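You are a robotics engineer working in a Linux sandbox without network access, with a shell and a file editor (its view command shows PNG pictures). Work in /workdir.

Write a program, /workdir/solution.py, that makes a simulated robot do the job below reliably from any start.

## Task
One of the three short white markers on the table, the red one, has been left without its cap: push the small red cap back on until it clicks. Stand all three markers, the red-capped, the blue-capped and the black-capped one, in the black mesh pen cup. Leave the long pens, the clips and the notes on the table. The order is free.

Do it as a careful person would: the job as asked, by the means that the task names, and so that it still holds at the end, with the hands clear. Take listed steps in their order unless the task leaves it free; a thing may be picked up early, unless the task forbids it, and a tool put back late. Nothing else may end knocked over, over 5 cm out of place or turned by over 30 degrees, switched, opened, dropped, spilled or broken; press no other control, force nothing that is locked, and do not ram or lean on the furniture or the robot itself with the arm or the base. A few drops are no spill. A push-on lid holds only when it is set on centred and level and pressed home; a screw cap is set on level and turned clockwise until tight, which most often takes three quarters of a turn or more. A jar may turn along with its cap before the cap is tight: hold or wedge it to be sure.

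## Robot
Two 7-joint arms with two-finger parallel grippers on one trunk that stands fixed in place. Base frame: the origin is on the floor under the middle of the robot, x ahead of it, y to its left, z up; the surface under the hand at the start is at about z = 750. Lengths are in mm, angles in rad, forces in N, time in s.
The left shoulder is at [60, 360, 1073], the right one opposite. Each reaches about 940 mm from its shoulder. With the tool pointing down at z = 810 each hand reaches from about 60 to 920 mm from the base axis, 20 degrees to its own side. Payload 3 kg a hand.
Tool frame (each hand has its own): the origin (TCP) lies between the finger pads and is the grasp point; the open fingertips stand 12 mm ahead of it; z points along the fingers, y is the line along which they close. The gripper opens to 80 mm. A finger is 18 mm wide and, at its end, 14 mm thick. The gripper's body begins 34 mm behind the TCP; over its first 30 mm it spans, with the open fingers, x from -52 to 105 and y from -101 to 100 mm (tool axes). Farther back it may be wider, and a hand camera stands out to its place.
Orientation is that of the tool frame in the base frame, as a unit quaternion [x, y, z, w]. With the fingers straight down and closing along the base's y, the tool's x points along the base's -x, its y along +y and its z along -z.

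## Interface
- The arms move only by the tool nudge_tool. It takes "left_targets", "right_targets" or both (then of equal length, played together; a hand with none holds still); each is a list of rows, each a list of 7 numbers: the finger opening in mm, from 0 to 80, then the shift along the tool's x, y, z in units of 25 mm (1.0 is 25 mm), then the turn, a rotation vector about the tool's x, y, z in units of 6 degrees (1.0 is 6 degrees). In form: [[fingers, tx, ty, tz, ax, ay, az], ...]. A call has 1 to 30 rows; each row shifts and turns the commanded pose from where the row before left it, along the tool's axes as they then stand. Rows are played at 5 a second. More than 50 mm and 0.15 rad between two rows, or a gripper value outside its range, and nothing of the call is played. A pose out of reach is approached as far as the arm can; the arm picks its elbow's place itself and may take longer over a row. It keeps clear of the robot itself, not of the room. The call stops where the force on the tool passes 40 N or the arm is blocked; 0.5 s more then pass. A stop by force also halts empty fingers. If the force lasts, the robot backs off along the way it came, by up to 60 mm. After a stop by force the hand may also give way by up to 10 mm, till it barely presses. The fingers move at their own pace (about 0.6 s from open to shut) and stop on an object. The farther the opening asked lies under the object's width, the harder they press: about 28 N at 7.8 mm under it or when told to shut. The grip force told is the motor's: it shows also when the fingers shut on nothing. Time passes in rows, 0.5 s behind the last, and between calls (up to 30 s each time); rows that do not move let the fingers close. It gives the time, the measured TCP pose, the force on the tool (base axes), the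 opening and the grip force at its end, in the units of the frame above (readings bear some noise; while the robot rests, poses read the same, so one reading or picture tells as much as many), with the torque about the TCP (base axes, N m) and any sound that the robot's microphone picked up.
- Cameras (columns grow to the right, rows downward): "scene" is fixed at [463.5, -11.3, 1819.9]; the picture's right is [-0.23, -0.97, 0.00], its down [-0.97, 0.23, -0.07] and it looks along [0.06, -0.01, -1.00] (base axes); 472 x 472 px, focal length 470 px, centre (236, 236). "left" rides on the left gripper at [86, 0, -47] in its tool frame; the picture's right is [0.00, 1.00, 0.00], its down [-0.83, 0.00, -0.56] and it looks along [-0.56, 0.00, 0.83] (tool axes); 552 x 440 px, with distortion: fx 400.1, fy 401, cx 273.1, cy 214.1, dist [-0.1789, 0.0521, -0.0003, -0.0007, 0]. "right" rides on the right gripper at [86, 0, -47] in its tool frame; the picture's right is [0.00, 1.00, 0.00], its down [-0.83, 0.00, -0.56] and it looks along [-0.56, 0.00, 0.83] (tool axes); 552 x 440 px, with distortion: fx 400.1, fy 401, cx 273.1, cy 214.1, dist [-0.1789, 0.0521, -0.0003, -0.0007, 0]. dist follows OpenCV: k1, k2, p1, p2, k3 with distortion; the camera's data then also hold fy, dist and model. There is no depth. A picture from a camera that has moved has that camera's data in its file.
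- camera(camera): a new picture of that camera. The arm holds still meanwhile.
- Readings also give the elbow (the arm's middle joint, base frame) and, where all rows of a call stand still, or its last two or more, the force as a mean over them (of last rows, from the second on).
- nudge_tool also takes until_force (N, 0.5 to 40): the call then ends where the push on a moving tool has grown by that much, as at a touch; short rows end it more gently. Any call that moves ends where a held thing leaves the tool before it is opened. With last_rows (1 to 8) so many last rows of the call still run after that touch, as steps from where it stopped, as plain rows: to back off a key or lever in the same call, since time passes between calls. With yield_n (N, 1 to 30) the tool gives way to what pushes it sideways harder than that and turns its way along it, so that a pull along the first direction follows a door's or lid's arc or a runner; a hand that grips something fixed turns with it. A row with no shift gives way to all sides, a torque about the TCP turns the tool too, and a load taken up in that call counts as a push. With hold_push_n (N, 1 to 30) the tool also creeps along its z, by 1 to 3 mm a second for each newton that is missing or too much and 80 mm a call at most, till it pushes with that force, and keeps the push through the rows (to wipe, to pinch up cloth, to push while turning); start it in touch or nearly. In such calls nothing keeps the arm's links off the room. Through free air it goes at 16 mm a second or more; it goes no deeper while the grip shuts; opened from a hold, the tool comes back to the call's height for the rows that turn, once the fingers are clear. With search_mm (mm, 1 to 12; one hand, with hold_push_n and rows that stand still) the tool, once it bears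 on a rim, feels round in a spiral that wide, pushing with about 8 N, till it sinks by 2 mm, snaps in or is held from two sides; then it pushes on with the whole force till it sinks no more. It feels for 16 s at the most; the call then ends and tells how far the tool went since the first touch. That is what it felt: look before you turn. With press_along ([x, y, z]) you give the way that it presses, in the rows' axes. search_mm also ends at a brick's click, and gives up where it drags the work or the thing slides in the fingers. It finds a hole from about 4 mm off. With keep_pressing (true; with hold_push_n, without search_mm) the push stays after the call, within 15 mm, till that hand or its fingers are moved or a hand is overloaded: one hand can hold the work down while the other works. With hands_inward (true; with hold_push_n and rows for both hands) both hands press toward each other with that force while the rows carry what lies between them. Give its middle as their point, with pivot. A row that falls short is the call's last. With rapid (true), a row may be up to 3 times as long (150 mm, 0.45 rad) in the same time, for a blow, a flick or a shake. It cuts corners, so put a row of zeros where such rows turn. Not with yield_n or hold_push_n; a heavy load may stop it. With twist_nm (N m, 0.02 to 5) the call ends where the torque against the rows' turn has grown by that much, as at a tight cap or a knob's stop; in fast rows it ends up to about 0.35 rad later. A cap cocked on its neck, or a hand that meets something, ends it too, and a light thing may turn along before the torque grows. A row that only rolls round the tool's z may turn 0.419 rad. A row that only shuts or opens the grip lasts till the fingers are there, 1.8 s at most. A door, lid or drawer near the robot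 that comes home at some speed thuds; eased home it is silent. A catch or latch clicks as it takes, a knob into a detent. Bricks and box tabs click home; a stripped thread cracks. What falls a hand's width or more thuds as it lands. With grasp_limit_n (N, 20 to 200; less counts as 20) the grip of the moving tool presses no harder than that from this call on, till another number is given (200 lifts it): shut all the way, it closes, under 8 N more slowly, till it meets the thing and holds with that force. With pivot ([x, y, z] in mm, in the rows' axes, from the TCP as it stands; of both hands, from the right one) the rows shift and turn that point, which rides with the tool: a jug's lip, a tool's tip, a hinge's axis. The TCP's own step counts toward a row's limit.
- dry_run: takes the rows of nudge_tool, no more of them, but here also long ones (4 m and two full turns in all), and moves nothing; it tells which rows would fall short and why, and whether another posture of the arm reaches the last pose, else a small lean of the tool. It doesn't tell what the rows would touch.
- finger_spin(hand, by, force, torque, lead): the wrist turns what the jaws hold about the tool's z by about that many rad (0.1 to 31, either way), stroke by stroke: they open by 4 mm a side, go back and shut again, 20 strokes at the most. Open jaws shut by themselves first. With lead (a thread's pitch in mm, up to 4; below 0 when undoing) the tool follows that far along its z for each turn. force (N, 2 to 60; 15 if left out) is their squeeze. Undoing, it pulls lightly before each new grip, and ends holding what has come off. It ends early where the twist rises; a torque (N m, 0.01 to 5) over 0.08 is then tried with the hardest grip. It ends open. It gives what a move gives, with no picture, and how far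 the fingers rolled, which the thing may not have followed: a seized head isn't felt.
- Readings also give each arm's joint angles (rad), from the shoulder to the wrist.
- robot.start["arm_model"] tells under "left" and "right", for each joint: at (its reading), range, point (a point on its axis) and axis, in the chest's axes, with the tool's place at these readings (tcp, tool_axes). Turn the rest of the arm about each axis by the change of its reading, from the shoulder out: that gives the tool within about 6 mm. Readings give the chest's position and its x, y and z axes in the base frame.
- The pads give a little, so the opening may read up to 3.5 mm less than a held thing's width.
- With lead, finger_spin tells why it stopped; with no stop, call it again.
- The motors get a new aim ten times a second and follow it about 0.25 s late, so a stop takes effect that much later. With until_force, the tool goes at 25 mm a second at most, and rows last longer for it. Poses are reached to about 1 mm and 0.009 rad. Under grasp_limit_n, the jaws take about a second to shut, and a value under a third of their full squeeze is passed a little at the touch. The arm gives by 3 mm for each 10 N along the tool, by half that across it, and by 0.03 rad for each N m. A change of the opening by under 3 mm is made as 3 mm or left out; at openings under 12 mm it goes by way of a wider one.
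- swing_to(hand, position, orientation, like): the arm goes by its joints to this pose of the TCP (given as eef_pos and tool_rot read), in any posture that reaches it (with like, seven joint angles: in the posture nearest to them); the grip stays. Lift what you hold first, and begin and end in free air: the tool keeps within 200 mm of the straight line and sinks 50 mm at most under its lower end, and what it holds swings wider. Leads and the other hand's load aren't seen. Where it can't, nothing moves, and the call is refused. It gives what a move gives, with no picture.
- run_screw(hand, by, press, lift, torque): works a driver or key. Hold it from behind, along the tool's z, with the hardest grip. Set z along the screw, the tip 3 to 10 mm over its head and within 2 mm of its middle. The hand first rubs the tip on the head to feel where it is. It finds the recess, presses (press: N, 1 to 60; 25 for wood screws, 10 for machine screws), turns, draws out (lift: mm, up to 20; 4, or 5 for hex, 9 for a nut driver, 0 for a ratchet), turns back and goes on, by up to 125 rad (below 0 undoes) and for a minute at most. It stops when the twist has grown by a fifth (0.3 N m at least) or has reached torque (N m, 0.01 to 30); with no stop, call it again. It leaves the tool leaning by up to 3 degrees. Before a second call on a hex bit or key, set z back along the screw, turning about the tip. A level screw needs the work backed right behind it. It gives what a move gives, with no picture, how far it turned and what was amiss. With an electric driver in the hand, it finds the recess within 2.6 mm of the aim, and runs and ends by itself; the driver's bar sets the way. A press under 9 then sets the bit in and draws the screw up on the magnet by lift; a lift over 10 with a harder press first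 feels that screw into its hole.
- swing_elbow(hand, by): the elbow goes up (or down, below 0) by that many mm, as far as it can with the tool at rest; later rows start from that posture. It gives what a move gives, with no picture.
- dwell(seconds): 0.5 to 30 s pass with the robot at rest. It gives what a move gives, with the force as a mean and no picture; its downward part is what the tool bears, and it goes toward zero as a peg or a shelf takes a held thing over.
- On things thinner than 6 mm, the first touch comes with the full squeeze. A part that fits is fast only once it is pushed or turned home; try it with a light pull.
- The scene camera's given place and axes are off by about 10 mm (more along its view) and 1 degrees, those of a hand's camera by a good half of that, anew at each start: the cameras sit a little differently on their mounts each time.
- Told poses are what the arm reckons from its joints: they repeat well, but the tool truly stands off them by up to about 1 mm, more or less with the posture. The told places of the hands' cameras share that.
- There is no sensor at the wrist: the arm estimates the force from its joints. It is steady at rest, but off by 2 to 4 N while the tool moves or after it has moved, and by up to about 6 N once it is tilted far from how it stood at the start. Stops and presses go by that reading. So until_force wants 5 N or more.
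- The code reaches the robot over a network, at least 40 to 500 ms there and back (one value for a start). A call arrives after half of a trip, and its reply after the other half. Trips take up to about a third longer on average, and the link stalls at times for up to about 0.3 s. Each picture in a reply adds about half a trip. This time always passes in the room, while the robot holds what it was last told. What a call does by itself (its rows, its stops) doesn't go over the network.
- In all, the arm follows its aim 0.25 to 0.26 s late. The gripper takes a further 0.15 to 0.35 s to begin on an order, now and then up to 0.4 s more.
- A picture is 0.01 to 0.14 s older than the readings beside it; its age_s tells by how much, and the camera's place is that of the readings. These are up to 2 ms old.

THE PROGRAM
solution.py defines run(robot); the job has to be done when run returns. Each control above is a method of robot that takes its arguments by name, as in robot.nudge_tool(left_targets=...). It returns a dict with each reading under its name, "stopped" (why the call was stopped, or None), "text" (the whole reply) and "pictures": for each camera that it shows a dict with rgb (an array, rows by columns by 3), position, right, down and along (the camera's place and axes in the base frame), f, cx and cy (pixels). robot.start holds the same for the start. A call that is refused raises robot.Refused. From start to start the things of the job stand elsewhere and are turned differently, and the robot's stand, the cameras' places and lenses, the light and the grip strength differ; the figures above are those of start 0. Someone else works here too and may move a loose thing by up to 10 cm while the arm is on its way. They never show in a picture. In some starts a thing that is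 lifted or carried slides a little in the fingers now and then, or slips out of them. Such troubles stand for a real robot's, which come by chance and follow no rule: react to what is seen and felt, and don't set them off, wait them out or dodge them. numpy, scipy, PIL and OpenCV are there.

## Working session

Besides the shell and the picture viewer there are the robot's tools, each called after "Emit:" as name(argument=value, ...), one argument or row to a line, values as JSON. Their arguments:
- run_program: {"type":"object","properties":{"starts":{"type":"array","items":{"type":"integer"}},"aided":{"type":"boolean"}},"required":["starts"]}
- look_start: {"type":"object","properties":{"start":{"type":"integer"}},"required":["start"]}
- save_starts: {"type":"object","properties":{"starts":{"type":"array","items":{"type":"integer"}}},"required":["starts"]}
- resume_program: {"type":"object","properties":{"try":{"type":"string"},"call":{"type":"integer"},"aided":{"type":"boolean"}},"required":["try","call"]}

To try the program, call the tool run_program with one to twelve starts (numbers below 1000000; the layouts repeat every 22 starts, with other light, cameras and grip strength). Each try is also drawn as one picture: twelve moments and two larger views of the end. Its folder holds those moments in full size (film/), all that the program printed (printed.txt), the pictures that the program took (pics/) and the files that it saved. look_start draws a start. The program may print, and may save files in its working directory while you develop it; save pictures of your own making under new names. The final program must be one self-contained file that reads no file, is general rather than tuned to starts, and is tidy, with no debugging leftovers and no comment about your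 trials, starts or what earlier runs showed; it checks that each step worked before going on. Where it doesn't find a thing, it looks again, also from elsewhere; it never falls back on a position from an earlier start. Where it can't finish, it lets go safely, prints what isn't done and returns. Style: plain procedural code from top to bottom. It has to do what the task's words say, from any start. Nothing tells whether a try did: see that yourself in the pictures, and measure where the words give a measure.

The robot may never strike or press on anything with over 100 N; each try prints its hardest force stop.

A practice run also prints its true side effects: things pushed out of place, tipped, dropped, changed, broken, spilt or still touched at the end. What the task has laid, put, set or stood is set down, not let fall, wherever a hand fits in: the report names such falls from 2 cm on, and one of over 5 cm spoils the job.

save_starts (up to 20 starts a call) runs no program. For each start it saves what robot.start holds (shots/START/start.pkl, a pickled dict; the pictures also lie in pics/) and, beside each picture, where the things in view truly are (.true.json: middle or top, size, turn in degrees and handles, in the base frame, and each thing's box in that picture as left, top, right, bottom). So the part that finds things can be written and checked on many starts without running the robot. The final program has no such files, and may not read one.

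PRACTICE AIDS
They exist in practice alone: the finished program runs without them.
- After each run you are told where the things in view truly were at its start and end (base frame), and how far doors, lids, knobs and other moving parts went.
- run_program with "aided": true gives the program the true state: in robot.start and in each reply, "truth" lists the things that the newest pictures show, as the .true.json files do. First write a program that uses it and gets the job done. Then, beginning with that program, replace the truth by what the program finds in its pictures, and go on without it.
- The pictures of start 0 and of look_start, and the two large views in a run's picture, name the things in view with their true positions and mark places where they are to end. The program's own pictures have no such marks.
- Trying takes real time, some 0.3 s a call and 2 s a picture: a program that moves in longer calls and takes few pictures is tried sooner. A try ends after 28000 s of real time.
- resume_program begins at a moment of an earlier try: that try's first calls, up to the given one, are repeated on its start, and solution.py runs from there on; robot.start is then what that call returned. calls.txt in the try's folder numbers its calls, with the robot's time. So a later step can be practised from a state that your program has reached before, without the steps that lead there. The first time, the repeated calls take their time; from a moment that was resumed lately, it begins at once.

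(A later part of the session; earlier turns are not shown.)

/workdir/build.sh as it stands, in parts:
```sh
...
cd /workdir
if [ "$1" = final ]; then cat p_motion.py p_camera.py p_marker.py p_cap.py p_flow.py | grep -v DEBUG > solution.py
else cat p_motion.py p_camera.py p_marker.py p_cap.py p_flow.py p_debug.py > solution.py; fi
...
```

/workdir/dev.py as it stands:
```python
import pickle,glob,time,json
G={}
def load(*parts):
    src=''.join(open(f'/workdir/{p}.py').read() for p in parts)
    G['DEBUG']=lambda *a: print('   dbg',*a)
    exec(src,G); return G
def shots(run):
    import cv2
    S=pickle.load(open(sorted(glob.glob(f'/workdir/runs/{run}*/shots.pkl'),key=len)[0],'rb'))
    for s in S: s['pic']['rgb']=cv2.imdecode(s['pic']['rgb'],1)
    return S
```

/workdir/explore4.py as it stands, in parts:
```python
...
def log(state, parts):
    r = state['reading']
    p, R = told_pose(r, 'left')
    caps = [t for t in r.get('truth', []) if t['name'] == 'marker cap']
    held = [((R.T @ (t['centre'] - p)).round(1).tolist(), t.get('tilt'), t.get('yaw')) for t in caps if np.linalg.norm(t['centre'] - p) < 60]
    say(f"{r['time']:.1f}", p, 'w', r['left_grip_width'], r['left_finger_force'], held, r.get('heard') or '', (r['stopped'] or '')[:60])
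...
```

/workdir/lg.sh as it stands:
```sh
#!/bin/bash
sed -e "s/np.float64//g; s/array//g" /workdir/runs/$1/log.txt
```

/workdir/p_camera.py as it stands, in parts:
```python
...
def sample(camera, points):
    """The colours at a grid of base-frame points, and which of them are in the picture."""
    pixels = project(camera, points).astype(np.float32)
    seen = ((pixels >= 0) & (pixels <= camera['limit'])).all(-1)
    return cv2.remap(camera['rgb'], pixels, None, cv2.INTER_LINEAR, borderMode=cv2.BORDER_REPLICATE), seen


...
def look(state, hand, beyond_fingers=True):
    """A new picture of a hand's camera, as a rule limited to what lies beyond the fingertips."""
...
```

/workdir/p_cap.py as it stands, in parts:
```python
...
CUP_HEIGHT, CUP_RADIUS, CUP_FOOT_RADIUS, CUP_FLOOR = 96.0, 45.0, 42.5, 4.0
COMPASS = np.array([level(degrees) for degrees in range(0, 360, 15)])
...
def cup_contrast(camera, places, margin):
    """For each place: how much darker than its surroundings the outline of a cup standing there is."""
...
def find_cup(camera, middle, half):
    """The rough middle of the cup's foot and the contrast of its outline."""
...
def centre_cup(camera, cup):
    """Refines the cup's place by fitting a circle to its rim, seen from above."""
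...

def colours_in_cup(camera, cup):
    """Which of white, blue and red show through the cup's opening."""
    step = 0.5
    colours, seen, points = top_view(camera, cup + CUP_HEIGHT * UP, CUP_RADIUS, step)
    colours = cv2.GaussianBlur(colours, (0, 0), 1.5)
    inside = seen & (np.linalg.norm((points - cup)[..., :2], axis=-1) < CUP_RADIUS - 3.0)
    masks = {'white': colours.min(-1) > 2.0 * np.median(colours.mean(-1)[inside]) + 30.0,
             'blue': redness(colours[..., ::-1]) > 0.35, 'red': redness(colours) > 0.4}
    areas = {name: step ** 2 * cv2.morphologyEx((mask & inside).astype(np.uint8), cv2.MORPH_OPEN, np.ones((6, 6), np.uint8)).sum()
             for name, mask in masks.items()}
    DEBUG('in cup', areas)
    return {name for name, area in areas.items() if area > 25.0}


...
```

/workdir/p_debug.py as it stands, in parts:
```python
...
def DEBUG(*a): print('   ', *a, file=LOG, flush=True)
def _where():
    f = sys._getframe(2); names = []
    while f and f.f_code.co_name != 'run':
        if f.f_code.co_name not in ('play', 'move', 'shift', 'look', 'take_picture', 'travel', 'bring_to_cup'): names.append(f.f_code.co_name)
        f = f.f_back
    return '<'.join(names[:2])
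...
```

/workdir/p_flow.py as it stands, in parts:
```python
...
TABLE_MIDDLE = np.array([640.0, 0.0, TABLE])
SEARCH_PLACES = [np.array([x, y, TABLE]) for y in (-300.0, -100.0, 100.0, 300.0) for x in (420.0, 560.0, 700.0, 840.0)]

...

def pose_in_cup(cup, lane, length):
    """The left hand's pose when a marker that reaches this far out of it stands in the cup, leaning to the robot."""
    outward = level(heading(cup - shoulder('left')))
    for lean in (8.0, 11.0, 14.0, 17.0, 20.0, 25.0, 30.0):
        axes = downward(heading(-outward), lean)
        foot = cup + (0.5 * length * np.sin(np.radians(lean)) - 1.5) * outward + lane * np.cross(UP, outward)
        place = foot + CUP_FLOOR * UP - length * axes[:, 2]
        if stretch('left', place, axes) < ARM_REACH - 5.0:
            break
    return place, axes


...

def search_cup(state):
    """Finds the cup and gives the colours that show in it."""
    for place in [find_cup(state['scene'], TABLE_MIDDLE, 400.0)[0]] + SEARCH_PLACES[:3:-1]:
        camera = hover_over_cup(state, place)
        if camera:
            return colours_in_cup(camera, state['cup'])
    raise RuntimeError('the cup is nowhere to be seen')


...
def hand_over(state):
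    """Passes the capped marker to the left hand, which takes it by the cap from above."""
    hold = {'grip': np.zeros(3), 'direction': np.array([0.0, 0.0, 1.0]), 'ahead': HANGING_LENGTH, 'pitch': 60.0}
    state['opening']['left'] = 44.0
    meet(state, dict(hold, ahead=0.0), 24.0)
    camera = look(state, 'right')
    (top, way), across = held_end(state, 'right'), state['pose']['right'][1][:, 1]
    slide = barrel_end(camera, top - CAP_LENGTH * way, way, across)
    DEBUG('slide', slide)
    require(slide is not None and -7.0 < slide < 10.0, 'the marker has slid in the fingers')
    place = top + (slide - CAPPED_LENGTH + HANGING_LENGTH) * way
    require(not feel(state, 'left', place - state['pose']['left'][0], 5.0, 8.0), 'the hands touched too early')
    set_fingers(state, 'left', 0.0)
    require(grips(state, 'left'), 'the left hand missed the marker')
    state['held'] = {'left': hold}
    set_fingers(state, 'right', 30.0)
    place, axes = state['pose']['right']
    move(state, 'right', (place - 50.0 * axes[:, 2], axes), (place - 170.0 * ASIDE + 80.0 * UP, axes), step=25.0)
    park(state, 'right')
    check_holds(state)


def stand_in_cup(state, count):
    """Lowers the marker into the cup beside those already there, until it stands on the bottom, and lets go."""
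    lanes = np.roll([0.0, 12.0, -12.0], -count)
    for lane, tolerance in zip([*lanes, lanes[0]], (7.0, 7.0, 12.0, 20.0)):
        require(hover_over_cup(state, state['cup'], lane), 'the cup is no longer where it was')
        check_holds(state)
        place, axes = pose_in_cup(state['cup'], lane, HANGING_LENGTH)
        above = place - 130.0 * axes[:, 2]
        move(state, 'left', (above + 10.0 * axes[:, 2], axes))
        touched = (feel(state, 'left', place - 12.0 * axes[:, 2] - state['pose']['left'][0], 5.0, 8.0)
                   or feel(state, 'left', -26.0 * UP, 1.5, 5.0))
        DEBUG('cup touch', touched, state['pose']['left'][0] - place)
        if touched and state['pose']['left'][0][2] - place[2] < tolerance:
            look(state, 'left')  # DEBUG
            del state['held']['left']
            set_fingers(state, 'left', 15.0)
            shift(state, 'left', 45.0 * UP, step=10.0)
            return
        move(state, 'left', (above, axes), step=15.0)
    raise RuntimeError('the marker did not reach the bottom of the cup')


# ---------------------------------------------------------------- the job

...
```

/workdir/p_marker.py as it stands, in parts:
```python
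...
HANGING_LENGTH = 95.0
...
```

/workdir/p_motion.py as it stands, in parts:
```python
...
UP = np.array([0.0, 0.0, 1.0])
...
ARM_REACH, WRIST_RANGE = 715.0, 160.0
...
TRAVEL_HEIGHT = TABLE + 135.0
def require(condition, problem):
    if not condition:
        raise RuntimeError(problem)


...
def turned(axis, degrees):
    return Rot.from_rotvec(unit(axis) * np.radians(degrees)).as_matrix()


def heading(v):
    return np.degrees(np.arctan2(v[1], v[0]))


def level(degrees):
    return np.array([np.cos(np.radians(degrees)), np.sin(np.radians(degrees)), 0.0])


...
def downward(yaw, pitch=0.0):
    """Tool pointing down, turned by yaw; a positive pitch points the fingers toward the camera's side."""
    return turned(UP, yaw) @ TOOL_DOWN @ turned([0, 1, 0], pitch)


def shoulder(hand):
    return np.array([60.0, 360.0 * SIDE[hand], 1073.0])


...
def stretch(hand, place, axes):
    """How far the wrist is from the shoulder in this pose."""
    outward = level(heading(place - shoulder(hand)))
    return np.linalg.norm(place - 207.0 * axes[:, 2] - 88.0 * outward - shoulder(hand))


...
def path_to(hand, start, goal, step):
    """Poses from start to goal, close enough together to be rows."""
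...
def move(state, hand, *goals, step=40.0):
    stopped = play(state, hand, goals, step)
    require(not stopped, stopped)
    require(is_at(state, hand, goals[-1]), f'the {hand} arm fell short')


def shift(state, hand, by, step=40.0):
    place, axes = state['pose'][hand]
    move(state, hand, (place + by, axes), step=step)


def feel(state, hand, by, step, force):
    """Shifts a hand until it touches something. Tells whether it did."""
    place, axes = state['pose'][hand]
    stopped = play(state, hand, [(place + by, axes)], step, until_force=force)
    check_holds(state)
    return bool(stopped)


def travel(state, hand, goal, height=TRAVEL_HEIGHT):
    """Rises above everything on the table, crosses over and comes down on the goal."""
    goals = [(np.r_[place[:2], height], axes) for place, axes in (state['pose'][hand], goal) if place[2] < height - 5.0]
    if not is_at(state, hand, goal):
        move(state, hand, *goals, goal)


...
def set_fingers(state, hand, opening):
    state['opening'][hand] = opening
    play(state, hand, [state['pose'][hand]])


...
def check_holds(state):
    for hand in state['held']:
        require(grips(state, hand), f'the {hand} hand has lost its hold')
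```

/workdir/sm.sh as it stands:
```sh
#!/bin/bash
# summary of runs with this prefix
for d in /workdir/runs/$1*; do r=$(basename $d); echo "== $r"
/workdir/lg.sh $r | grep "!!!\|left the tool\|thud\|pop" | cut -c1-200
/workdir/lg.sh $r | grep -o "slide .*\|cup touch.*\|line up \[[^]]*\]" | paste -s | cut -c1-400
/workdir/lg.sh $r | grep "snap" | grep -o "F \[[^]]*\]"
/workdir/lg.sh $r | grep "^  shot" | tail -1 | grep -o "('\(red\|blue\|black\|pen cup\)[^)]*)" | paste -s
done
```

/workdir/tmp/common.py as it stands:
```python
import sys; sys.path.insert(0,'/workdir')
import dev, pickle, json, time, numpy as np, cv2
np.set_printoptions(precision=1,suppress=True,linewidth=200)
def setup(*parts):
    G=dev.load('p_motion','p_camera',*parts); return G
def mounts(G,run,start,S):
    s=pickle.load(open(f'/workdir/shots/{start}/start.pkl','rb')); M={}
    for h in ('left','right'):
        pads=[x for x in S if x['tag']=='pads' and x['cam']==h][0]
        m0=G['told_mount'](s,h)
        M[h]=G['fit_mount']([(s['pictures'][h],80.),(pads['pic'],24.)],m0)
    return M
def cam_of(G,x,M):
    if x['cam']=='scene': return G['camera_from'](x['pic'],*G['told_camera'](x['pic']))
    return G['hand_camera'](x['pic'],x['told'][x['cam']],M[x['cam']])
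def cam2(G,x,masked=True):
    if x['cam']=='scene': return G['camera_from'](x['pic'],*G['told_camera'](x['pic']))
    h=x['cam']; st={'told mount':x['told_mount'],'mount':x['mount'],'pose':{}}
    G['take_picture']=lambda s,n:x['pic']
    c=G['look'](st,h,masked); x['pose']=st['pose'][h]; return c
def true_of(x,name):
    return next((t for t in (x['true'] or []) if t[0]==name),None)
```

```bash
cd /workdir && python3 - <<'EOF'
s=open('p_flow.py').read()
def rep(a,b):
    global s
    assert s.count(a)==1,(s.count(a),a)
    s=s.replace(a,b)
a=s.index("def pose_in_cup("); b=s.index("def search_cup")
s=s[:a]+'''def pose_in_cup(cup, lane=(0.0, 0.0), slant=0.0):
    """The left hand's pose when the marker that hangs in it at this slant stands in the cup, leaning to the robot."""
    outward = level(heading(cup - shoulder('left')))
    for lean in np.arange(slant + STANDING_LEAN, 34.0, 2.0):
        height = CUP_FLOOR + HANGING_LENGTH * np.cos(np.radians(lean - slant))
        place = cup + np.c_[outward, np.cross(UP, outward), UP] @ [*lane, height]
        axes = downward(heading(-outward), lean)
        if stretch('left', place + HOVER * UP, axes) < ARM_REACH - 5.0:
            break
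    return place, axes


def hover_over_cup(state, cup, lane=LANES[0], slant=0.0):
    """Centres the left hand over the cup near the given place. Gives its picture of it, or None if there is no cup."""
    for _ in range(3):
        place, axes = pose_in_cup(cup, lane, slant)
        if stretch('left', place, axes) > ARM_REACH:
            return None
        travel(state, 'left', (place + HOVER * UP, axes), TRAVEL_HEIGHT + 80.0)
        camera = look(state, 'left')
        found, contrast = find_cup(camera, cup, 130.0)
        DEBUG('over cup', cup, found, round(float(contrast), 2))
        if contrast < 0.2:
            return None
        if contrast > 0.3 and np.linalg.norm(found - cup) < 35.0:
            state['cup'] = centre_cup(camera, found)
            DEBUG('rim', state['cup'])
            return camera
        cup = found
    return None


'''+s[b:]
rep("def pose_in_cup(cup, lane=(0.0, 0.0), slant=0.0):","def pose_in_cup(cup, lane, slant):")
rep("""SEARCH_PLACES = [""","""LANES = [(-15.0, 0.0), (-8.0, 12.5), (-8.0, -12.5)]  # places for the fingers in the cup: outward, to the left
STANDING_LEAN, HOVER = 7.0, 130.0
SEARCH_PLACES = [""")
rep("""    hold = {'grip': np.zeros(3), 'direction': np.array([0.0, 0.0, 1.0]), 'ahead': HANGING_LENGTH, 'pitch': 60.0}
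""","""    lean = np.degrees(np.arccos(-pose_in_cup(state['cup'], LANES[1], 0.0)[1][2, 2]))
    slant = min(lean - STANDING_LEAN, 16.0)
    hold = {'grip': np.zeros(3), 'direction': turned([0, 1, 0], -slant)[:, 2], 'ahead': HANGING_LENGTH,
            'pitch': 60.0, 'slant': slant}
""")
a=s.index("def stand_in_cup("); b=s.index("# ---------------------------------------------------------------- the job")
s=s[:a]+'''def stand_in_cup(state, count):
    """Lowers the marker into the cup beside those already there, until it stands on the bottom, and lets go."""
    slant = state['held']['left']['slant']
    for attempt, tolerance in enumerate((7.0, 7.0, 12.0, 18.0)):
        lane = LANES[(count + attempt) % len(LANES)]
        require(hover_over_cup(state, state['cup'], lane, slant), 'the cup is no longer where it was')
        check_holds(state)
        place, axes = pose_in_cup(state['cup'], lane, slant)
        move(state, 'left', (place + (HOVER - 10.0) * UP, axes))
        touched = (feel(state, 'left', place + 12.0 * UP - state['pose']['left'][0], 5.0, 8.0)
                   or feel(state, 'left', -26.0 * UP, 1.5, 5.0))
        inside = cup_contrast(look(state, 'left'), state['cup'][None], 7.0)[0] > 0.1
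        DEBUG('cup touch', touched, state['pose']['left'][0] - place, inside)
        if touched and inside and state['pose']['left'][0][2] - place[2] < tolerance:
            del state['held']['left']
            set_fingers(state, 'left', 14.5)
            shift(state, 'left', 45.0 * UP, step=10.0)
            return
        move(state, 'left', (place + HOVER * UP, axes), step=15.0)
    raise RuntimeError('the marker did not reach the bottom of the cup')


'''+s[b:]
open('p_flow.py','w').write(s)
EOF
cd tmp; cat > t_in.py <<'EOF'
from common import *
G=setup('p_marker','p_cap'); globals().update(G)
np.set_printoptions(precision=2)
for run in sys.argv[1:]:
    for i,x in enumerate(dev.shots(run)):
        if x['tag']=='stand_in_cup':
            cam=cam2(G,x); c=x['cup']
            print(run,i,cup_contrast(cam,c[None],7.0), [float(cup_contrast(cam,c+d*COMPASS,7.0).max().round(2)) for d in (5,10,20,30,45,60,90)])
EOF
python3 t_in.py 013_start51 013_start23 013_start55 013_start58
```

```text
013_start51 8 [0.21] [0.25, 0.20999999344348907, 0.10999999940395355, 0.07999999821186066, 0.05999999865889549, 0.11999999731779099, 0.05000000074505806]
013_start51 15 [0.16] [0.1899999976158142, 0.15000000596046448, 0.10999999940395355, 0.09000000357627869, 0.10000000149011612, 0.11999999731779099, 0.07999999821186066]
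013_start51 34 [0.17] [0.20000000298023224, 0.18000000715255737, 0.11999999731779099, 0.09000000357627869, 0.07999999821186066, 0.05999999865889549, 0.07000000029802322]
013_start23 8 [0.2] [0.25, 0.20999999344348907, 0.10999999940395355, 0.09000000357627869, 0.09000000357627869, 0.09000000357627869, 0.03999999910593033]
013_start23 16 [0.19] [0.23000000417232513, 0.20000000298023224, 0.10999999940395355, 0.07999999821186066, 0.07000000029802322, 0.10000000149011612, 0.05999999865889549]
013_start23 41 [0.12] [0.23000000417232513, 0.20000000298023224, 0.10999999940395355, 0.09000000357627869, 0.10999999940395355, 0.05000000074505806, 0.1599999964237213]
013_start55 8 [0.24] [0.27000001072883606, 0.25, 0.11999999731779099, 0.10000000149011612, 0.09000000357627869, 0.10999999940395355, 0.03999999910593033]
013_start55 15 [0.19] [0.25, 0.23999999463558197, 0.10000000149011612, 0.10000000149011612, 0.07999999821186066, 0.11999999731779099, 0.019999999552965164]
013_start55 30 [0.25] [0.25, 0.18000000715255737, 0.15000000596046448, 0.09000000357627869, 0.07999999821186066, 0.09000000357627869, 0.03999999910593033]
013_start58 8 [0.19] [0.23000000417232513, 0.20999999344348907, 0.10000000149011612, 0.10999999940395355, 0.09000000357627869, 0.11999999731779099, 0.05999999865889549]
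013_start58 15 [0.17] [0.23000000417232513, 0.14000000059604645, 0.10999999940395355, 0.09000000357627869, 0.10000000149011612, 0.10999999940395355, 0.05000000074505806]
013_start58 30 [0.16] [0.23000000417232513, 0.1899999976158142, 0.07999999821186066, 0.10000000149011612, 0.09000000357627869, 0.09000000357627869, 0.09000000357627869]
```

```bash
cd /workdir && python3 - <<'EOF'
s=open('p_cap.py').read()
s=s.replace('''def colours_in_cup(''','''def cup_is_at(camera, cup):
    """Whether the cup's dark bottom shows at this place, as against the table around it."""
    rings = [sample(camera, cup + np.linspace(*radii, 6)[:, None, None] * COMPASS) for radii in ((15, 35), (100, 160))]
    bottom, table = (colours.mean(-1)[seen] for colours, seen in rings)
    DEBUG('bottom', np.median(bottom), np.median(table), np.percentile(table, 75))
    return np.median(bottom) < 0.7 * np.percentile(table, 75)


def colours_in_cup(''')
open('p_cap.py','w').write(s)
s=open('p_flow.py').read()
s=s.replace("inside = cup_contrast(look(state, 'left'), state['cup'][None], 7.0)[0] > 0.1","inside = cup_is_at(look(state, 'left'), state['cup'])")
open('p_flow.py','w').write(s)
EOF
cd tmp; cat > t_in.py <<'EOF'
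from common import *
G=setup('p_marker','p_cap'); globals().update(G)
np.set_printoptions(precision=2)
for run in sys.argv[1:]:
    for i,x in enumerate(dev.shots(run)):
        if x['tag']=='stand_in_cup':
            cam=cam2(G,x); c=x['cup']; print(run,i,cup_is_at(cam,c),end='')
EOF
python3 t_in.py 013_start51 013_start23 013_start55 013_start58
```

```text
   dbg bottom 39.893883 72.40723 92.64258
013_start51 8 True   dbg bottom 37.73177 80.65234 86.07552
013_start51 15 True   dbg bottom 44.323242 68.98372 75.26627
013_start51 34 True   dbg bottom 36.864582 66.85189 84.23177
013_start23 8 True   dbg bottom 30.822592 63.608074 78.80729
013_start23 16 True   dbg bottom 37.370605 61.166016 69.9292
013_start23 41 True   dbg bottom 26.978191 74.5 79.2845
013_start55 8 True   dbg bottom 31.962564 79.284836 84.96484
013_start55 15 True   dbg bottom 37.205727 67.13542 73.76106
013_start55 30 True   dbg bottom 26.10905 58.336586 65.44718
013_start58 8 True   dbg bottom 28.639484 64.70996 68.32389
013_start58 15 True   dbg bottom 34.348957 49.197918 68.45247
013_start58 30 True
```

```bash
cd /workdir && sed -i "s/    return np.median(bottom) < 0.7 \* np.percentile(table, 75)/    return np.percentile(bottom, 30) < 0.65 * np.percentile(table, 75)/; s/DEBUG('bottom', np.median(bottom), np.median(table), np.percentile(table, 75))/DEBUG('bottom', np.percentile(bottom, 30) \/ np.percentile(table, 75))/" p_cap.py && cd tmp && cat > t_moved.py <<'EOF'
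from common import *
import glob,os
for d in sorted(glob.glob('/workdir/runs/01*')):
    S=pickle.load(open(d+'/shots.pkl','rb')); seen={}
    for i,x in enumerate(S):
        for n,c,y,t in x['true'] or []:
            if (c[2]<765 and 'cap' not in n) or n=='pen cup' or (n=='marker cap' and 758<c[2]<765):
                L=seen.setdefault(n,[])
                if not L or np.linalg.norm(np.subtract(c,L[-1][1]))>6: L.append((i,c))
    print(os.path.basename(d),{k:[(i,[round(a) for a in c[:2]]) for i,c in v] for k,v in seen.items() if len(v)>1})
EOF
python3 t_moved.py
```

```text
010_start1 {}
011_start0 {}
011_start11 {}
011_start14 {}
012_start11 {'red marker': [(0, [809, -106]), (22, [456, -160]), (31, [462, -259])]}
012_start14 {}
012_start29 {'red marker': [(0, [759, -106]), (22, [435, -160]), (30, [433, -77])]}
012_start33 {'red marker': [(0, [809, -106]), (22, [451, -160])]}
012_start36 {}
012_start44 {}
013_start23 {'red marker': [(0, [809, -155]), (26, [491, -160])]}
013_start51 {}
013_start55 {}
013_start58 {}
```

```bash
cd /workdir && cat > p_fault.py <<'EOF'

# ---- practice only: let go of a thing on purpose, to exercise the recovery
FAULTS = {752: ('right', 'travel<bring_to_cup', 1, 0.55), 723: ('left', 'travel<hover_over_cup<stand_in_cup', 1, 0.9),
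          781: ('right', 'move<meet<hand_over', 2, 0.95), 672: ('left', 'travel<hover_over_cup<stand_in_cup', 3, 0.15),
          902: ('right', 'move<meet<push_cap_on', 1, 0.95)}
_play = play; _count = [0]
def play(state, hand, goals, step=40.0, **options):
    cup = [t for t in TRUE.get('now', []) if t[0] == 'pen cup']
    if cup and 'fault' not in TRUE: TRUE['fault'] = min(FAULTS.items(), key=lambda kv: abs(kv[0] - cup[0][1][0]))[1]
    f = sys._getframe(1); names = []
    while f: names.append(f.f_code.co_name); f = f.f_back
    fault = TRUE.get('fault')
    if fault and hand == fault[0] and fault[1] in '<'.join(names[:5]) and hand in state['held']:
        _count[0] += 1
        if _count[0] == fault[2]:
            poses = [p for a, b in zip([state['pose'][hand], *goals], goals) for p in path_to(hand, a, b, step)]
            _play(state, hand, poses[:max(1, int(len(poses) * fault[3]))], 48.0)
            DEBUG('### injected drop', fault)
            for o in (22.0, 0.0):
                state['opening'][hand] = o; _play(state, hand, [state['pose'][hand]])
            return 'the held thing left the tool (injected)'
    return _play(state, hand, goals, step, **options)
EOF
cat > build.sh <<'EOF'
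#!/bin/bash
# build.sh dev | fault | final
cd /workdir
P="p_motion.py p_camera.py p_marker.py p_cap.py p_flow.py"
if [ "$1" = final ]; then cat $P | grep -v DEBUG > solution.py
elif [ "$1" = fault ]; then cat $P p_debug.py p_fault.py > solution.py
else cat $P p_debug.py > solution.py; fi
python3 -m py_compile solution.py && wc -l solution.py
EOF
sed -i "s/('play', 'move',/('play', '_play', 'move',/" p_debug.py
./build.sh fault
```

```text
1104 solution.py
```

Emit:
run_program(
  starts=[66,45,73,77,80],
  aided=true,
)

```text
start 66: the program ran to its end; ended at 724 s after 311 calls; force stops 0; side effects: pen was pushed out of place; picture: runs/015_start66/film.png
truly, at the start (base frame, mm): red marker middle [809.0, -156.0, 755.0], turned 15.0 degrees; pen cup middle [752.0, 140.0, 799.0], turned -77.0 degrees; blue marker middle [469.0, -135.0, 755.0], turned 0.0 degrees; black marker middle [543.0, 129.0, 755.0], turned -30.0 degrees; black pen button middle [681.0, -189.0, 768.0], slid to -0.0 (shut 0.0, open 7.0); medium pink clip jaw middle [654.0, -215.0, 756.0], turned to -0.0 degrees (shut 0.0, open 36.0); gel pen middle [638.0, -242.0, 755.0], turned 113.0 degrees; black pen refill middle [700.0, -218.0, 756.0], slid to -0.0 (shut 0.0, open 7.0); medium binder clip middle [653.0, -216.0, 753.0], turned 58.0 degrees; upper medium pink clip handle middle [666.0, -196.0, 754.0], turned to -0.0 degrees (shut 0.0, open 163.0); large green clip jaw middle [722.0, -260.0, 758.0], turned to -0.0 degrees (shut 0.0, open 36.0); black pen refill middle [685.0, -182.0, 755.0], slid to -0.0 (shut 0.0, open 7.0); upper large green clip handle middle [712.0, -233.0, 754.0], turned to -0.0 degrees (shut 0.0, open 162.0); lower medium pink clip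 handle middle [666.0, -196.0, 752.0], turned to -0.0 degrees (shut 0.0, open 163.0); pen cap middle [630.0, -169.0, 756.0], turned 84.0 degrees; capped pen middle [685.0, -176.0, 755.0], turned 84.0 degrees
truly, at the end (base frame, mm): red marker middle [507.0, -233.0, 755.0], turned 152.0 degrees; pen cup middle [752.0, 140.0, 799.0], turned -77.0 degrees; blue marker middle [739.0, 154.0, 798.0], turned 135.0 degrees; black marker middle [733.0, 145.0, 799.0], turned -179.0 degrees; black pen button middle [463.0, -330.0, 755.0], slid to -0.0 (shut 0.0, open 7.0); gel pen middle [484.0, -260.0, 755.0], turned -15.0 degrees; black pen refill middle [500.0, -195.0, 755.0], slid to -0.0 (shut 0.0, open 7.0); memo note middle [607.0, -256.0, 750.0], its own corners [[588.0, -307.0, 750.0], [657.0, -276.0, 750.0], [627.0, -206.0, 750.0], [557.0, -237.0, 750.0]], 100% lying open; marker cap middle [490.0, 161.0, 755.0], turned -115.0 degrees; storage box middle [728.0, -439.0, 798.0], turned -87.0 degrees; storage box lid middle [737.0, -584.0, 827.0], turned to 182.3 degrees (shut 0.0, open 182.0); memo note middle [696.0, -268.0, 750.0], its own corners [[738.0, -234.0, 750.0], [662.0, -226.0, 750.0], [655.0, -301.0, 750.0], [730.0, -309.0, 750.0]], 100% lying open; memo note middle [600.0, -146.0, 750.0], its own corners [[636.0, -186.0, 750.0], [640.0, -110.0, 750.0], [565.0, -106.0, 750.0], [560.0, -182.0, 750.0]], 100% lying open; medium pink clip jaw middle [666.0, -185.0, 756.0], turned to -0.0 degrees (shut 0.0, open 36.0); medium binder clip middle [665.0, -185.0, 753.0], turned 51.0 degrees; large green clip jaw middle [722.0, -260.0, 758.0], turned to -0.0 degrees (shut 0.0, open 36.0)
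truly, parts that move: black pen button slides from 0 (shut) to 7 (open) mm: -0 at the start, -0 to 2.6 on the way, -0 at the end; medium pink clip jaw turns from 0 (shut) to 36 (open) degrees: -0 at the start, -0 to -0 on the way, -0 at the end; black pen refill slides from 0 (shut) to 7 (open) mm: -0 at the start, -0 to 2.6 on the way, -0 at the end; upper medium pink clip handle turns from 0 (shut) to 163 (open) degrees: -0 at the start, -0 to -0 on the way, -0 at the end; large green clip jaw turns from 0 (shut) to 36 (open) degrees: -0 at the start, -0 to -0 on the way, -0 at the end; upper large green clip handle turns from 0 (shut) to 162 (open) degrees: -0 at the start, -0 to -0 on the way, -0 at the end; lower medium pink clip handle turns from 0 (shut) to 163 (open) degrees: -0 at the start, -0 to -0 on the way, -0 at the end; storage box lid turns from 0 (shut) to 182 (open) degrees: 182.3 at the start, 182.3 to 182.3 on the way, 182.3 at the end
Starting over: the held thing left the tool (injected)
Starting over: the hand met something on the way down
Starting over: the hands touched too early
While clearing the hands: stopped in row 3 (left hand): the held thing left the tool; the commanded pose is now the measured one
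Starting over: stopped in row 19 (left hand): the held thing left the tool; the commanded pose is now the measured one
Starting over: the hands touched too early
Starting over: the hand met something on the way down
Starting over: the grasp missed
Not done: the red marker is not in the cup.

start 45: the program ran to its end; ended at 534 s after 213 calls; force stops 0; side effects: none; picture: runs/015_start45/film.png
truly, at the start (base frame, mm): red marker middle [809.0, -156.0, 755.0], turned 15.0 degrees; pen cup middle [723.0, 290.0, 799.0], turned -38.0 degrees; blue marker middle [469.0, -135.0, 755.0], turned 0.0 degrees; black marker middle [543.0, 129.0, 755.0], turned -30.0 degrees; black pen button middle [571.0, -271.0, 756.0], slid to -0.0 (shut 0.0, open 7.0); gel pen middle [638.0, -242.0, 755.0], turned 113.0 degrees; memo note middle [607.0, -257.0, 750.0], its own corners [[588.0, -307.0, 750.0], [657.0, -276.0, 750.0], [627.0, -207.0, 750.0], [557.0, -237.0, 750.0]], 100% lying open; medium pink clip jaw middle [654.0, -215.0, 756.0], turned to -0.0 degrees (shut 0.0, open 36.0); medium binder clip middle [653.0, -215.0, 753.0], turned 58.0 degrees; pen cap middle [629.0, -169.0, 756.0], turned 84.0 degrees; black pen button middle [686.0, -185.0, 767.0], slid to -0.0 (shut 0.0, open 7.0); upper medium pink clip handle middle [666.0, -195.0, 754.0], turned to -0.0 degrees (shut 0.0, open 163.0); memo note middle [643.0, -182.0, 751.0], its own corners [[679.0, -142.0, 751.0], [603.0, -146.0, 751.0], [608.0, -222.0, 756.0], [683.0, -218.0, 750.0]], 100% lying open; memo note middle [596.0, -154.0, 750.0], its own corners [[628.0, -198.0, 750.0], [639.0, -123.0, 750.0], [564.0, -111.0, 750.0], [553.0, -186.0, 750.0]], 100% lying open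; lower medium pink clip handle middle [666.0, -196.0, 752.0], turned to -0.0 degrees (shut 0.0, open 163.0); memo note middle [696.0, -270.0, 750.0], its own corners [[735.0, -234.0, 750.0], [659.0, -231.0, 750.0], [657.0, -307.0, 750.0], [733.0, -310.0, 750.0]], 100% lying open
truly, at the end (base frame, mm): red marker middle [711.0, 303.0, 797.0], turned 140.0 degrees; pen cup middle [723.0, 290.0, 799.0], turned -37.0 degrees; blue marker middle [706.0, 293.0, 798.0], turned 149.0 degrees; black marker middle [640.0, 279.0, 755.0], turned 59.0 degrees; black pen button middle [571.0, -272.0, 756.0], slid to -0.0 (shut 0.0, open 7.0); marker cap middle [606.0, 300.0, 755.0], turned 59.0 degrees; marker cap middle [694.0, 304.0, 833.0], turned 167.0 degrees; marker cap middle [691.0, 294.0, 834.0], turned 149.0 degrees; memo note middle [607.0, -257.0, 750.0], its own corners [[588.0, -307.0, 750.0], [657.0, -276.0, 750.0], [627.0, -207.0, 750.0], [557.0, -237.0, 750.0]], 100% lying open; gel pen middle [638.0, -242.0, 755.0], turned 113.0 degrees; storage box middle [728.0, -439.0, 798.0], turned -87.0 degrees; storage box lid middle [737.0, -584.0, 827.0], turned to 182.3 degrees (shut 0.0, open 182.0); medium pink clip jaw middle [654.0, -215.0, 756.0], turned to -0.0 degrees (shut 0.0, open 36.0); medium binder clip middle [653.0, -215.0, 753.0], turned 58.0 degrees; memo note middle [696.0, -270.0, 750.0], its own corners [[735.0, -234.0, 750.0], [659.0, -231.0, 750.0], [657.0, -307.0, 750.0], [733.0, -310.0, 750.0]], 100% lying open; memo note middle [596.0, -154.0, 750.0], its own corners [[628.0, -198.0, 750.0], [639.0, -123.0, 750.0], [564.0, -111.0, 750.0], [553.0, -186.0, 750.0]], 100% lying open
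truly, parts that move: black pen button slides from 0 (shut) to 7 (open) mm: -0 at the start, -0 to -0 on the way, -0 at the end; medium pink clip jaw turns from 0 (shut) to 36 (open) degrees: -0 at the start, -0 to -0 on the way, -0 at the end; upper medium pink clip handle turns from 0 (shut) to 163 (open) degrees: -0 at the start, -0 to -0 on the way, -0 at the end; lower medium pink clip handle turns from 0 (shut) to 163 (open) degrees: -0 at the start, -0 to -0 on the way, -0 at the end; storage box lid turns from 0 (shut) to 182 (open) degrees: 182.3 at the start, 182.3 to 182.3 on the way, 182.3 at the end; black pen refill slides from 0 (shut) to 7 (open) mm: -0 at the start, -0 to -0 on the way, -0 at the end; clear pen refill slides from 0 (shut) to 7 (open) mm: -0 at the start, -0 to -0 on the way, -0 at the end; small pink clip jaw turns from 0 (shut) to 36 (open) degrees: -0 at the start, -0 to -0 on the way, -0 at the end
Starting over: the held thing left the tool (injected)
Starting over: no hand can get at it
Starting over: no hand can get at it
Starting over: no hand can get at it
Starting over: no hand can get at it
Starting over: no hand can get at it
Starting over: no hand can get at it
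Not done: the black marker is not in the cup.

start 73: the program ran to its end; ended at 423 s after 175 calls; force stops 0; side effects: none; picture: runs/015_start73/film.png
truly, at the start (base frame, mm): red marker middle [759.0, -106.0, 755.0], turned 15.0 degrees; pen cup middle [781.0, 132.0, 799.0], turned 31.0 degrees; blue marker middle [419.0, -85.0, 755.0], turned 0.0 degrees; black marker middle [493.0, 179.0, 755.0], turned -30.0 degrees; black pen button middle [639.0, -133.0, 767.0], slid to -0.0 (shut 0.0, open 7.0); large green clip jaw middle [672.0, -210.0, 758.0], turned to -0.0 degrees (shut 0.0, open 36.0); black pen refill middle [650.0, -168.0, 756.0], slid to -0.0 (shut 0.0, open 7.0); upper large green clip handle middle [662.0, -183.0, 754.0], turned to -0.0 degrees (shut 0.0, open 162.0); gel pen middle [685.0, -176.0, 756.0], turned 49.0 degrees; large binder clip middle [672.0, -211.0, 754.0], turned 110.0 degrees; lower large green clip handle middle [662.0, -183.0, 752.0], turned to -0.0 degrees (shut 0.0, open 162.0); medium pink clip jaw middle [604.0, -165.0, 756.0], turned to -0.0 degrees (shut 0.0, open 36.0); memo note middle [646.0, -220.0, 750.0], its own corners [[685.0, -184.0, 750.0], [609.0, -181.0, 750.0], [607.0, -257.0, 750.0], [683.0, -260.0, 750.0]], 100% lying open; medium pink clip jaw middle [709.0, -171.0, 756.0], turned to -0.0 degrees (shut 0.0, open 36.0); gel pen middle [588.0, -192.0, 755.0], turned 113.0 degrees; black pen refill middle [634.0, -133.0, 755.0], slid to -0.0 (shut 0.0, open 7.0)
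truly, at the end (base frame, mm): red marker middle [764.0, 124.0, 798.0], turned 131.0 degrees; pen cup middle [781.0, 132.0, 799.0], turned 31.0 degrees; blue marker middle [770.0, 146.0, 797.0], turned 50.0 degrees; black marker middle [763.0, 136.0, 798.0], turned -176.0 degrees; black pen button middle [521.0, -222.0, 756.0], slid to -0.0 (shut 0.0, open 7.0); storage box lid middle [687.0, -534.0, 827.0], turned to 182.3 degrees (shut 0.0, open 182.0); storage box middle [678.0, -389.0, 798.0], turned -87.0 degrees; memo note middle [557.0, -207.0, 750.0], its own corners [[538.0, -257.0, 750.0], [607.0, -226.0, 750.0], [577.0, -157.0, 750.0], [507.0, -187.0, 750.0]], 100% lying open; gel pen middle [588.0, -192.0, 755.0], turned 113.0 degrees; memo note middle [646.0, -220.0, 750.0], its own corners [[685.0, -184.0, 750.0], [609.0, -181.0, 750.0], [607.0, -257.0, 750.0], [683.0, -260.0, 750.0]], 100% lying open; phone middle [540.0, -732.0, 754.0], turned 84.0 degrees; medium pink clip jaw middle [604.0, -165.0, 756.0], turned to -0.0 degrees (shut 0.0, open 36.0); medium binder clip middle [603.0, -166.0, 753.0], turned 58.0 degrees; large green clip jaw middle [672.0, -210.0, 758.0], turned to -0.0 degrees (shut 0.0, open 36.0); large binder clip middle [672.0, -211.0, 754.0], turned 110.0 degrees; pen cap middle [580.0, -120.0, 756.0], turned 84.0 degrees
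truly, parts that move: black pen button slides from 0 (shut) to 7 (open) mm: -0 at the start, -0 to -0 on the way, -0 at the end; large green clip jaw turns from 0 (shut) to 36 (open) degrees: -0 at the start, -0 to -0 on the way, -0 at the end; black pen refill slides from 0 (shut) to 7 (open) mm: -0 at the start, -0 to -0 on the way, -0 at the end; upper large green clip handle turns from 0 (shut) to 162 (open) degrees: -0 at the start, -0 to -0 on the way, -0 at the end; lower large green clip handle turns from 0 (shut) to 162 (open) degrees: -0 at the start, -0 to -0 on the way, -0 at the end; medium pink clip jaw turns from 0 (shut) to 36 (open) degrees: -0 at the start, -0 to -0 on the way, -0 at the end; medium pink clip jaw turns from 0 (shut) to 36 (open) degrees: -0 at the start, -0 to -0 on the way, -0 at the end; storage box lid turns from 0 (shut) to 182 (open) degrees: 182.3 at the start, 182.3 to 182.3 on the way, 182.3 at the end
Starting over: the held thing left the tool (injected)
All three markers are in the cup.

start 77: the program ran to its end; ended at 773 s after 411 calls; force stops 0; side effects: red marker/cap on the floor; picture: runs/015_start77/film.png
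truly, at the start (base frame, mm): red marker middle [809.0, -106.0, 755.0], turned 15.0 degrees; pen cup middle [902.0, 219.0, 799.0], turned -52.0 degrees; blue marker middle [469.0, -85.0, 755.0], turned 0.0 degrees; black marker middle [543.0, 179.0, 755.0], turned -30.0 degrees; black pen button middle [571.0, -222.0, 756.0], slid to -0.0 (shut 0.0, open 7.0); memo note middle [607.0, -207.0, 750.0], its own corners [[588.0, -257.0, 750.0], [657.0, -226.0, 750.0], [627.0, -157.0, 750.0], [557.0, -187.0, 750.0]], 100% lying open; gel pen middle [638.0, -192.0, 755.0], turned 113.0 degrees; medium pink clip jaw middle [654.0, -165.0, 756.0], turned to -0.0 degrees (shut 0.0, open 36.0); medium binder clip middle [653.0, -165.0, 753.0], turned 58.0 degrees; pen cap middle [629.0, -121.0, 757.0], turned -95.0 degrees; black pen button middle [685.0, -136.0, 767.0], slid to -0.0 (shut 0.0, open 7.0); memo note middle [596.0, -104.0, 750.0], its own corners [[628.0, -148.0, 750.0], [639.0, -73.0, 750.0], [564.0, -61.0, 750.0], [553.0, -136.0, 750.0]], 100% lying open; upper medium pink clip handle middle [666.0, -146.0, 754.0], turned to -0.0 degrees (shut 0.0, open 163.0); memo note middle [643.0, -131.0, 751.0], its own corners [[679.0, -91.0, 751.0], [604.0, -95.0, 751.0], [608.0, -170.0, 756.0], [683.0, -167.0, 750.0]], 100% lying open; lower medium pink clip handle middle [666.0, -146.0, 752.0], turned to -0.0 degrees (shut 0.0, open 163.0); memo note middle [696.0, -220.0, 750.0], its own corners [[735.0, -184.0, 750.0], [659.0, -181.0, 750.0], [657.0, -257.0, 750.0], [733.0, -260.0, 750.0]], 100% lying open
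truly, at the end (base frame, mm): red marker middle [451.0, -132.0, 755.0], turned 120.0 degrees; pen cup middle [902.0, 219.0, 799.0], turned -52.0 degrees; blue marker middle [890.0, 233.0, 797.0], turned 144.0 degrees; black marker middle [882.0, 220.0, 799.0], turned -170.0 degrees; black pen button middle [571.0, -222.0, 756.0], slid to -0.0 (shut 0.0, open 7.0); storage box lid middle [737.0, -534.0, 827.0], turned to 182.3 degrees (shut 0.0, open 182.0); memo note middle [607.0, -207.0, 750.0], its own corners [[588.0, -257.0, 750.0], [657.0, -226.0, 750.0], [627.0, -157.0, 750.0], [557.0, -187.0, 750.0]], 100% lying open; storage box middle [728.0, -389.0, 798.0], turned -87.0 degrees; gel pen middle [638.0, -192.0, 755.0], turned 113.0 degrees; phone middle [590.0, -732.0, 754.0], turned 84.0 degrees; memo note middle [696.0, -220.0, 750.0], its own corners [[735.0, -184.0, 750.0], [659.0, -181.0, 750.0], [657.0, -257.0, 750.0], [733.0, -260.0, 750.0]], 100% lying open; medium pink clip jaw middle [654.0, -165.0, 756.0], turned to -0.0 degrees (shut 0.0, open 36.0); medium binder clip middle [653.0, -165.0, 753.0], turned 58.0 degrees
truly, parts that move: black pen button slides from 0 (shut) to 7 (open) mm: -0 at the start, -0 to -0 on the way, -0 at the end; medium pink clip jaw turns from 0 (shut) to 36 (open) degrees: -0 at the start, -0 to -0 on the way, -0 at the end; upper medium pink clip handle turns from 0 (shut) to 163 (open) degrees: -0 at the start, -0 to -0 on the way, -0 at the end; lower medium pink clip handle turns from 0 (shut) to 163 (open) degrees: -0 at the start, -0 to -0 on the way, -0 at the end; storage box lid turns from 0 (shut) to 182 (open) degrees: 182.3 at the start, 182.3 to 182.3 on the way, 182.3 at the end; clear pen button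 slides from 0 (shut) to 7 (open) mm: -0 at the start, -0 to -0 on the way, -0 at the end; clear pen refill slides from 0 (shut) to 7 (open) mm: -0 at the start, -0 to -0 on the way, -0 at the end; black pen refill slides from 0 (shut) to 7 (open) mm: -0 at the start, -0 to -0 on the way, -0 at the end
Starting over: the held thing left the tool (injected)
While clearing the hands: stopped in row 12 (left hand): the held thing left the tool; the commanded pose is now the measured one
Starting over: the cap did not click
Starting over: stopped in row 7 (left hand): the held thing left the tool; the commanded pose is now the measured one
Starting over: stopped in row 25 (left hand): the held thing left the tool; the commanded pose is now the measured one
Starting over: the red cap is nowhere to be seen
Starting over: the red cap is nowhere to be seen
Starting over: the red cap is nowhere to be seen
Not done: the red marker is not in the cup.

start 80: the program ran to its end; ended at 416 s after 195 calls; force stops 0; side effects: none; picture: runs/015_start80/film.png
truly, at the start (base frame, mm): red marker middle [809.0, -206.0, 755.0], turned 15.0 degrees; pen cup middle [672.0, 29.0, 799.0], turned -167.0 degrees; blue marker middle [469.0, -185.0, 755.0], turned 0.0 degrees; black marker middle [543.0, 79.0, 755.0], turned -30.0 degrees; marker cap middle [563.0, 113.0, 755.0], turned -30.0 degrees; black pen button middle [571.0, -322.0, 756.0], slid to -0.0 (shut 0.0, open 7.0); memo note middle [607.0, -307.0, 750.0], its own corners [[588.0, -357.0, 750.0], [657.0, -326.0, 750.0], [627.0, -257.0, 750.0], [557.0, -287.0, 750.0]], 100% lying open; marker cap middle [470.0, -145.0, 755.0], turned 0.0 degrees; gel pen middle [638.0, -292.0, 755.0],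 turned 113.0 degrees; memo note middle [596.0, -205.0, 750.0], its own corners [[628.0, -248.0, 750.0], [639.0, -173.0, 750.0], [564.0, -161.0, 750.0], [552.0, -236.0, 750.0]], 100% lying open; pen cap middle [629.0, -222.0, 757.0], turned 84.0 degrees; medium pink clip jaw middle [654.0, -265.0, 756.0], turned to -0.0 degrees (shut 0.0, open 36.0); medium binder clip middle [653.0, -265.0, 753.0], turned 58.0 degrees; small pink clip jaw middle [604.0, -154.0, 755.0], turned to -0.0 degrees (shut 0.0, open 36.0); memo note middle [643.0, -233.0, 751.0], its own corners [[679.0, -192.0, 751.0], [603.0, -197.0, 751.0], [608.0, -273.0, 756.0], [684.0, -268.0, 750.0]], 100% lying open; upper small pink clip handle middle [615.0, -168.0, 754.0], turned to -0.0 degrees (shut 0.0, open 165.0)
truly, at the end (base frame, mm): red marker middle [653.0, 29.0, 798.0], turned 15.0 degrees; pen cup middle [672.0, 29.0, 799.0], turned -167.0 degrees; blue marker middle [665.0, 48.0, 798.0], turned 132.0 degrees; black marker middle [655.0, 40.0, 799.0], turned 168.0 degrees; black pen button middle [571.0, -322.0, 756.0], slid to -0.0 (shut 0.0, open 7.0); memo note middle [607.0, -307.0, 750.0], its own corners [[588.0, -357.0, 750.0], [657.0, -326.0, 750.0], [627.0, -257.0, 750.0], [557.0, -287.0, 750.0]], 100% lying open; gel pen middle [638.0, -292.0, 755.0], turned 113.0 degrees; medium pink clip jaw middle [654.0, -265.0, 756.0], turned to -0.0 degrees (shut 0.0, open 36.0); memo note middle [596.0, -205.0, 750.0], its own corners [[628.0, -248.0, 750.0], [639.0, -173.0, 750.0], [564.0, -161.0, 750.0], [552.0, -236.0, 750.0]], 100% lying open; medium binder clip middle [653.0, -265.0, 753.0], turned 58.0 degrees; pen cap middle [629.0, -222.0, 757.0], turned 84.0 degrees; storage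 box middle [728.0, -489.0, 798.0], turned -87.0 degrees; memo note middle [643.0, -233.0, 751.0], its own corners [[679.0, -192.0, 751.0], [603.0, -197.0, 751.0], [608.0, -273.0, 756.0], [684.0, -268.0, 750.0]], 100% lying open; memo note middle [696.0, -320.0, 750.0], its own corners [[735.0, -284.0, 750.0], [659.0, -281.0, 750.0], [657.0, -357.0, 750.0], [733.0, -360.0, 750.0]], 100% lying open; upper medium pink clip handle middle [666.0, -246.0, 754.0], turned to -0.0 degrees (shut 0.0, open 163.0); lower medium pink clip handle middle [666.0, -246.0, 752.0], turned to -0.0 degrees (shut 0.0, open 163.0)
truly, parts that move: black pen button slides from 0 (shut) to 7 (open) mm: -0 at the start, -0 to -0 on the way, -0 at the end; medium pink clip jaw turns from 0 (shut) to 36 (open) degrees: -0 at the start, -0 to -0 on the way, -0 at the end; small pink clip jaw turns from 0 (shut) to 36 (open) degrees: -0 at the start, -0 to -0 on the way, -0 at the end; upper small pink clip handle turns from 0 (shut) to 165 (open) degrees: -0 at the start, -0 to -0 on the way, -0 at the end; upper medium pink clip handle turns from 0 (shut) to 163 (open) degrees: -0 at the start, -0 to -0 on the way, -0 at the end; black pen refill slides from 0 (shut) to 7 (open) mm: -0 at the start, -0 to -0 on the way, -0 at the end; clear pen refill slides from 0 (shut) to 7 (open) mm: -0 at the start, -0 to -0 on the way, -0 at the end; medium green clip jaw turns from 0 (shut) to 36 (open) degrees: -0 at the start, -0 to -0 on the way, -0 at the end
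Starting over: the held thing left the tool (injected)
All three markers are in the cup.
```

```bash
cd /workdir; ./sm.sh 015 | cut -c1-260
```

```text
== 015_start45
93.3 hover_over_cup<stand_in_cup l [684.5 261.1 976.8] e [ 0.  -0.4  0. ] 0.2 F [1.1, 1.0, -1.8] w [(22.2, 0.1), (29.9, 0.0)] q7 -2.827 thud 
    !!! setback the held thing left the tool (injected)
    !!! setback no hand can get at it
    !!! setback no hand can get at it
    !!! setback no hand can get at it
    !!! setback no hand can get at it
    !!! setback no hand can get at it
    !!! setback no hand can get at it
slide 0.5	slide 0.75	cup touch True [2.6 0.5 1.1] True	line up [-0.2 -1.9 -2.6]	line up [-0.5 -0.2  0.1]	slide -0.25	cup touch True [2.2 0.5 0.6] True
F [-1.0, 4.5, 4.4]
('red', [711, 303, 797], 140.0, 25)	('pen cup', [723, 290, 799], -37.0, 0)	('blue', [706, 293, 798], 149.0, 23)	('black', [640, 279, 755], 59.0, 90)
== 015_start66
239.6  r [ 676.6 -236.7  885.1] e [-1.  -0.5  0.3] 0.0 F [1.1, 0.0, -0.5] w [(14.3, 0.0), (21.8, 0.1)] q7 1.456 thud 
    !!! setback the held thing left the tool (injected)
    !!! setback the hand met something on the way down
    !!! setback the hands touched too early
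389.0 clear_hands<recover l [475.2 123.6 975.6] e [-0.1 -0.8 -0.4] 0.0 F [0.1, -0.9, 0.1] w [(0.0, 24.7), (9.9, 33.3)] q7 -0.525 thud stopped in row 3 (left hand): the held thing left the tool; the co
476.0 meet<push_cap_on l [539.  120.9 936. ] e [ 15.3  30.4 -26.7] 50.0 F [0.3, -2.0, -0.2] w [(0.0, 25.6), (9.9, 33.3)] q7 -0.977 thud stopped in row 19 (left hand): the held thing left the tool; the
    !!! setback stopped in row 19 (left hand): the held thing left the tool; the commanded pose is now the measured one
    !!! setback the hands touched too early
    !!! setback the hand met something on the way down
    !!! setback the grasp missed
slide -0.25	cup touch True [-0.2 -0.7  0.8] True	slide -1.5	cup touch True [-0.6 -2.5  0. ] True
('red', [507, -233, 755], 152.0, 90)	('pen cup', [752, 140, 799], -77.0, 0)	('blue', [739, 154, 798], 135.0, 23)	('black', [733, 145, 799], -179.0, 20)
== 015_start73
    !!! setback the held thing left the tool (injected)
slide 0.0	cup touch True [ 2.4 -0.8  0.7] True	slide 0.25	cup touch True [ 1.3 -1.4  1. ] True	line up [-2.8 -2.5  0.3]	line up [-0.2 -0.4 -0.5]	slide -0.25	cup touch True [ 2.  -1.1  1. ] True
F [-4.3, 9.3, 12.0]
('red', [764, 124, 798], 131.0, 24)	('pen cup', [781, 132, 799], 31.0, 0)	('blue', [770, 146, 797], 50.0, 25)	('black', [763, 136, 798], -176.0, 21)
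== 015_start77
    !!! setback the held thing left the tool (injected)
275.6 put_down<clear_hands l [490.  159.8 891.4] e [  0.2  -0.3 104.5] 0.8 F [-0.6, -0.3, 1.5] w [(0.0, 23.6), (26.0, 0.0)] q7 -0.642 thud stopped in row 12 (left hand): the held thing left the tool; 
    !!! setback the cap did not click
458.7 meet<push_cap_on l [490.9 151.7 906.4] e [-10.7 105.4 -94.6] 96.6 F [0.0, -0.2, 0.2] w [(0.0, 24.8), (8.9, 32.0)] q7 -1.381 thud stopped in row 7 (left hand): the held thing left the tool; the c
    !!! setback stopped in row 7 (left hand): the held thing left the tool; the commanded pose is now the measured one
541.1 meet<push_cap_on l [483.2  39.8 969.9] e [ -6.2  -2.  -10.7] 16.1 F [-0.9, -1.1, 0.4] w [(0.0, 24.7), (8.7, 32.2)] q7 -1.948 thud stopped in row 25 (left hand): the held thing left the tool; the
    !!! setback stopped in row 25 (left hand): the held thing left the tool; the commanded pose is now the measured one
542.0 set_fingers<clear_hands l [483.2  39.8 969.9] e [0. 0. 0.] 0.0 F [-1.0, -1.2, 0.4] w [(0.0, 24.6), (8.7, 31.9)] q7 -1.95 thud 
    !!! setback the red cap is nowhere to be seen
    !!! setback the red cap is nowhere to be seen
    !!! setback the red cap is nowhere to be seen
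slide -0.75	cup touch True [-0.1 -0.7  0.5] True	slide -0.25	cup touch True [ 2.1 -0.   1.1] True	line up [-1.2 -1.7 -0.7]	line up [-0.5  0.3  0.2]	line up [-5.   1.5  0.3]	line up [ 0.   0.2 -0.2]	line up [-3.8  0.2  0.5]
('red', [451, -132, 755], 120.0, 90)	('pen cup', [902, 219, 799], -52.0, 0)	('blue', [890, 233, 797], 144.0, 25)	('black', [882, 220, 799], -170.0, 19)
== 015_start80
300.5 hover_over_cup<stand_in_cup l [516.6  39.5 962.6] e [-0.1  0.1 -0.1] 0.2 F [-0.8, 1.6, -1.7] w [(21.6, 0.2), (29.8, 0.0)] q7 -0.85 thud, thud 
    !!! setback the held thing left the tool (injected)
slide -2.5	cup touch True [-1.5  0.7  1.5] True	slide -2.5	cup touch True [-0.  -0.2  0.5] True	line up [-3.5 -0.9 -2.7]	line up [-0.8  0.4  0.5]	slide -4.25	slide -3.0	cup touch True [-2.   0.9  0.5] True
F [-4.9, 11.8, 10.0]
('red', [653, 29, 798], 15.0, 22)	('pen cup', [672, 29, 799], -167.0, 0)	('blue', [665, 48, 798], 132.0, 21)	('black', [655, 40, 799], 168.0, 19)
```

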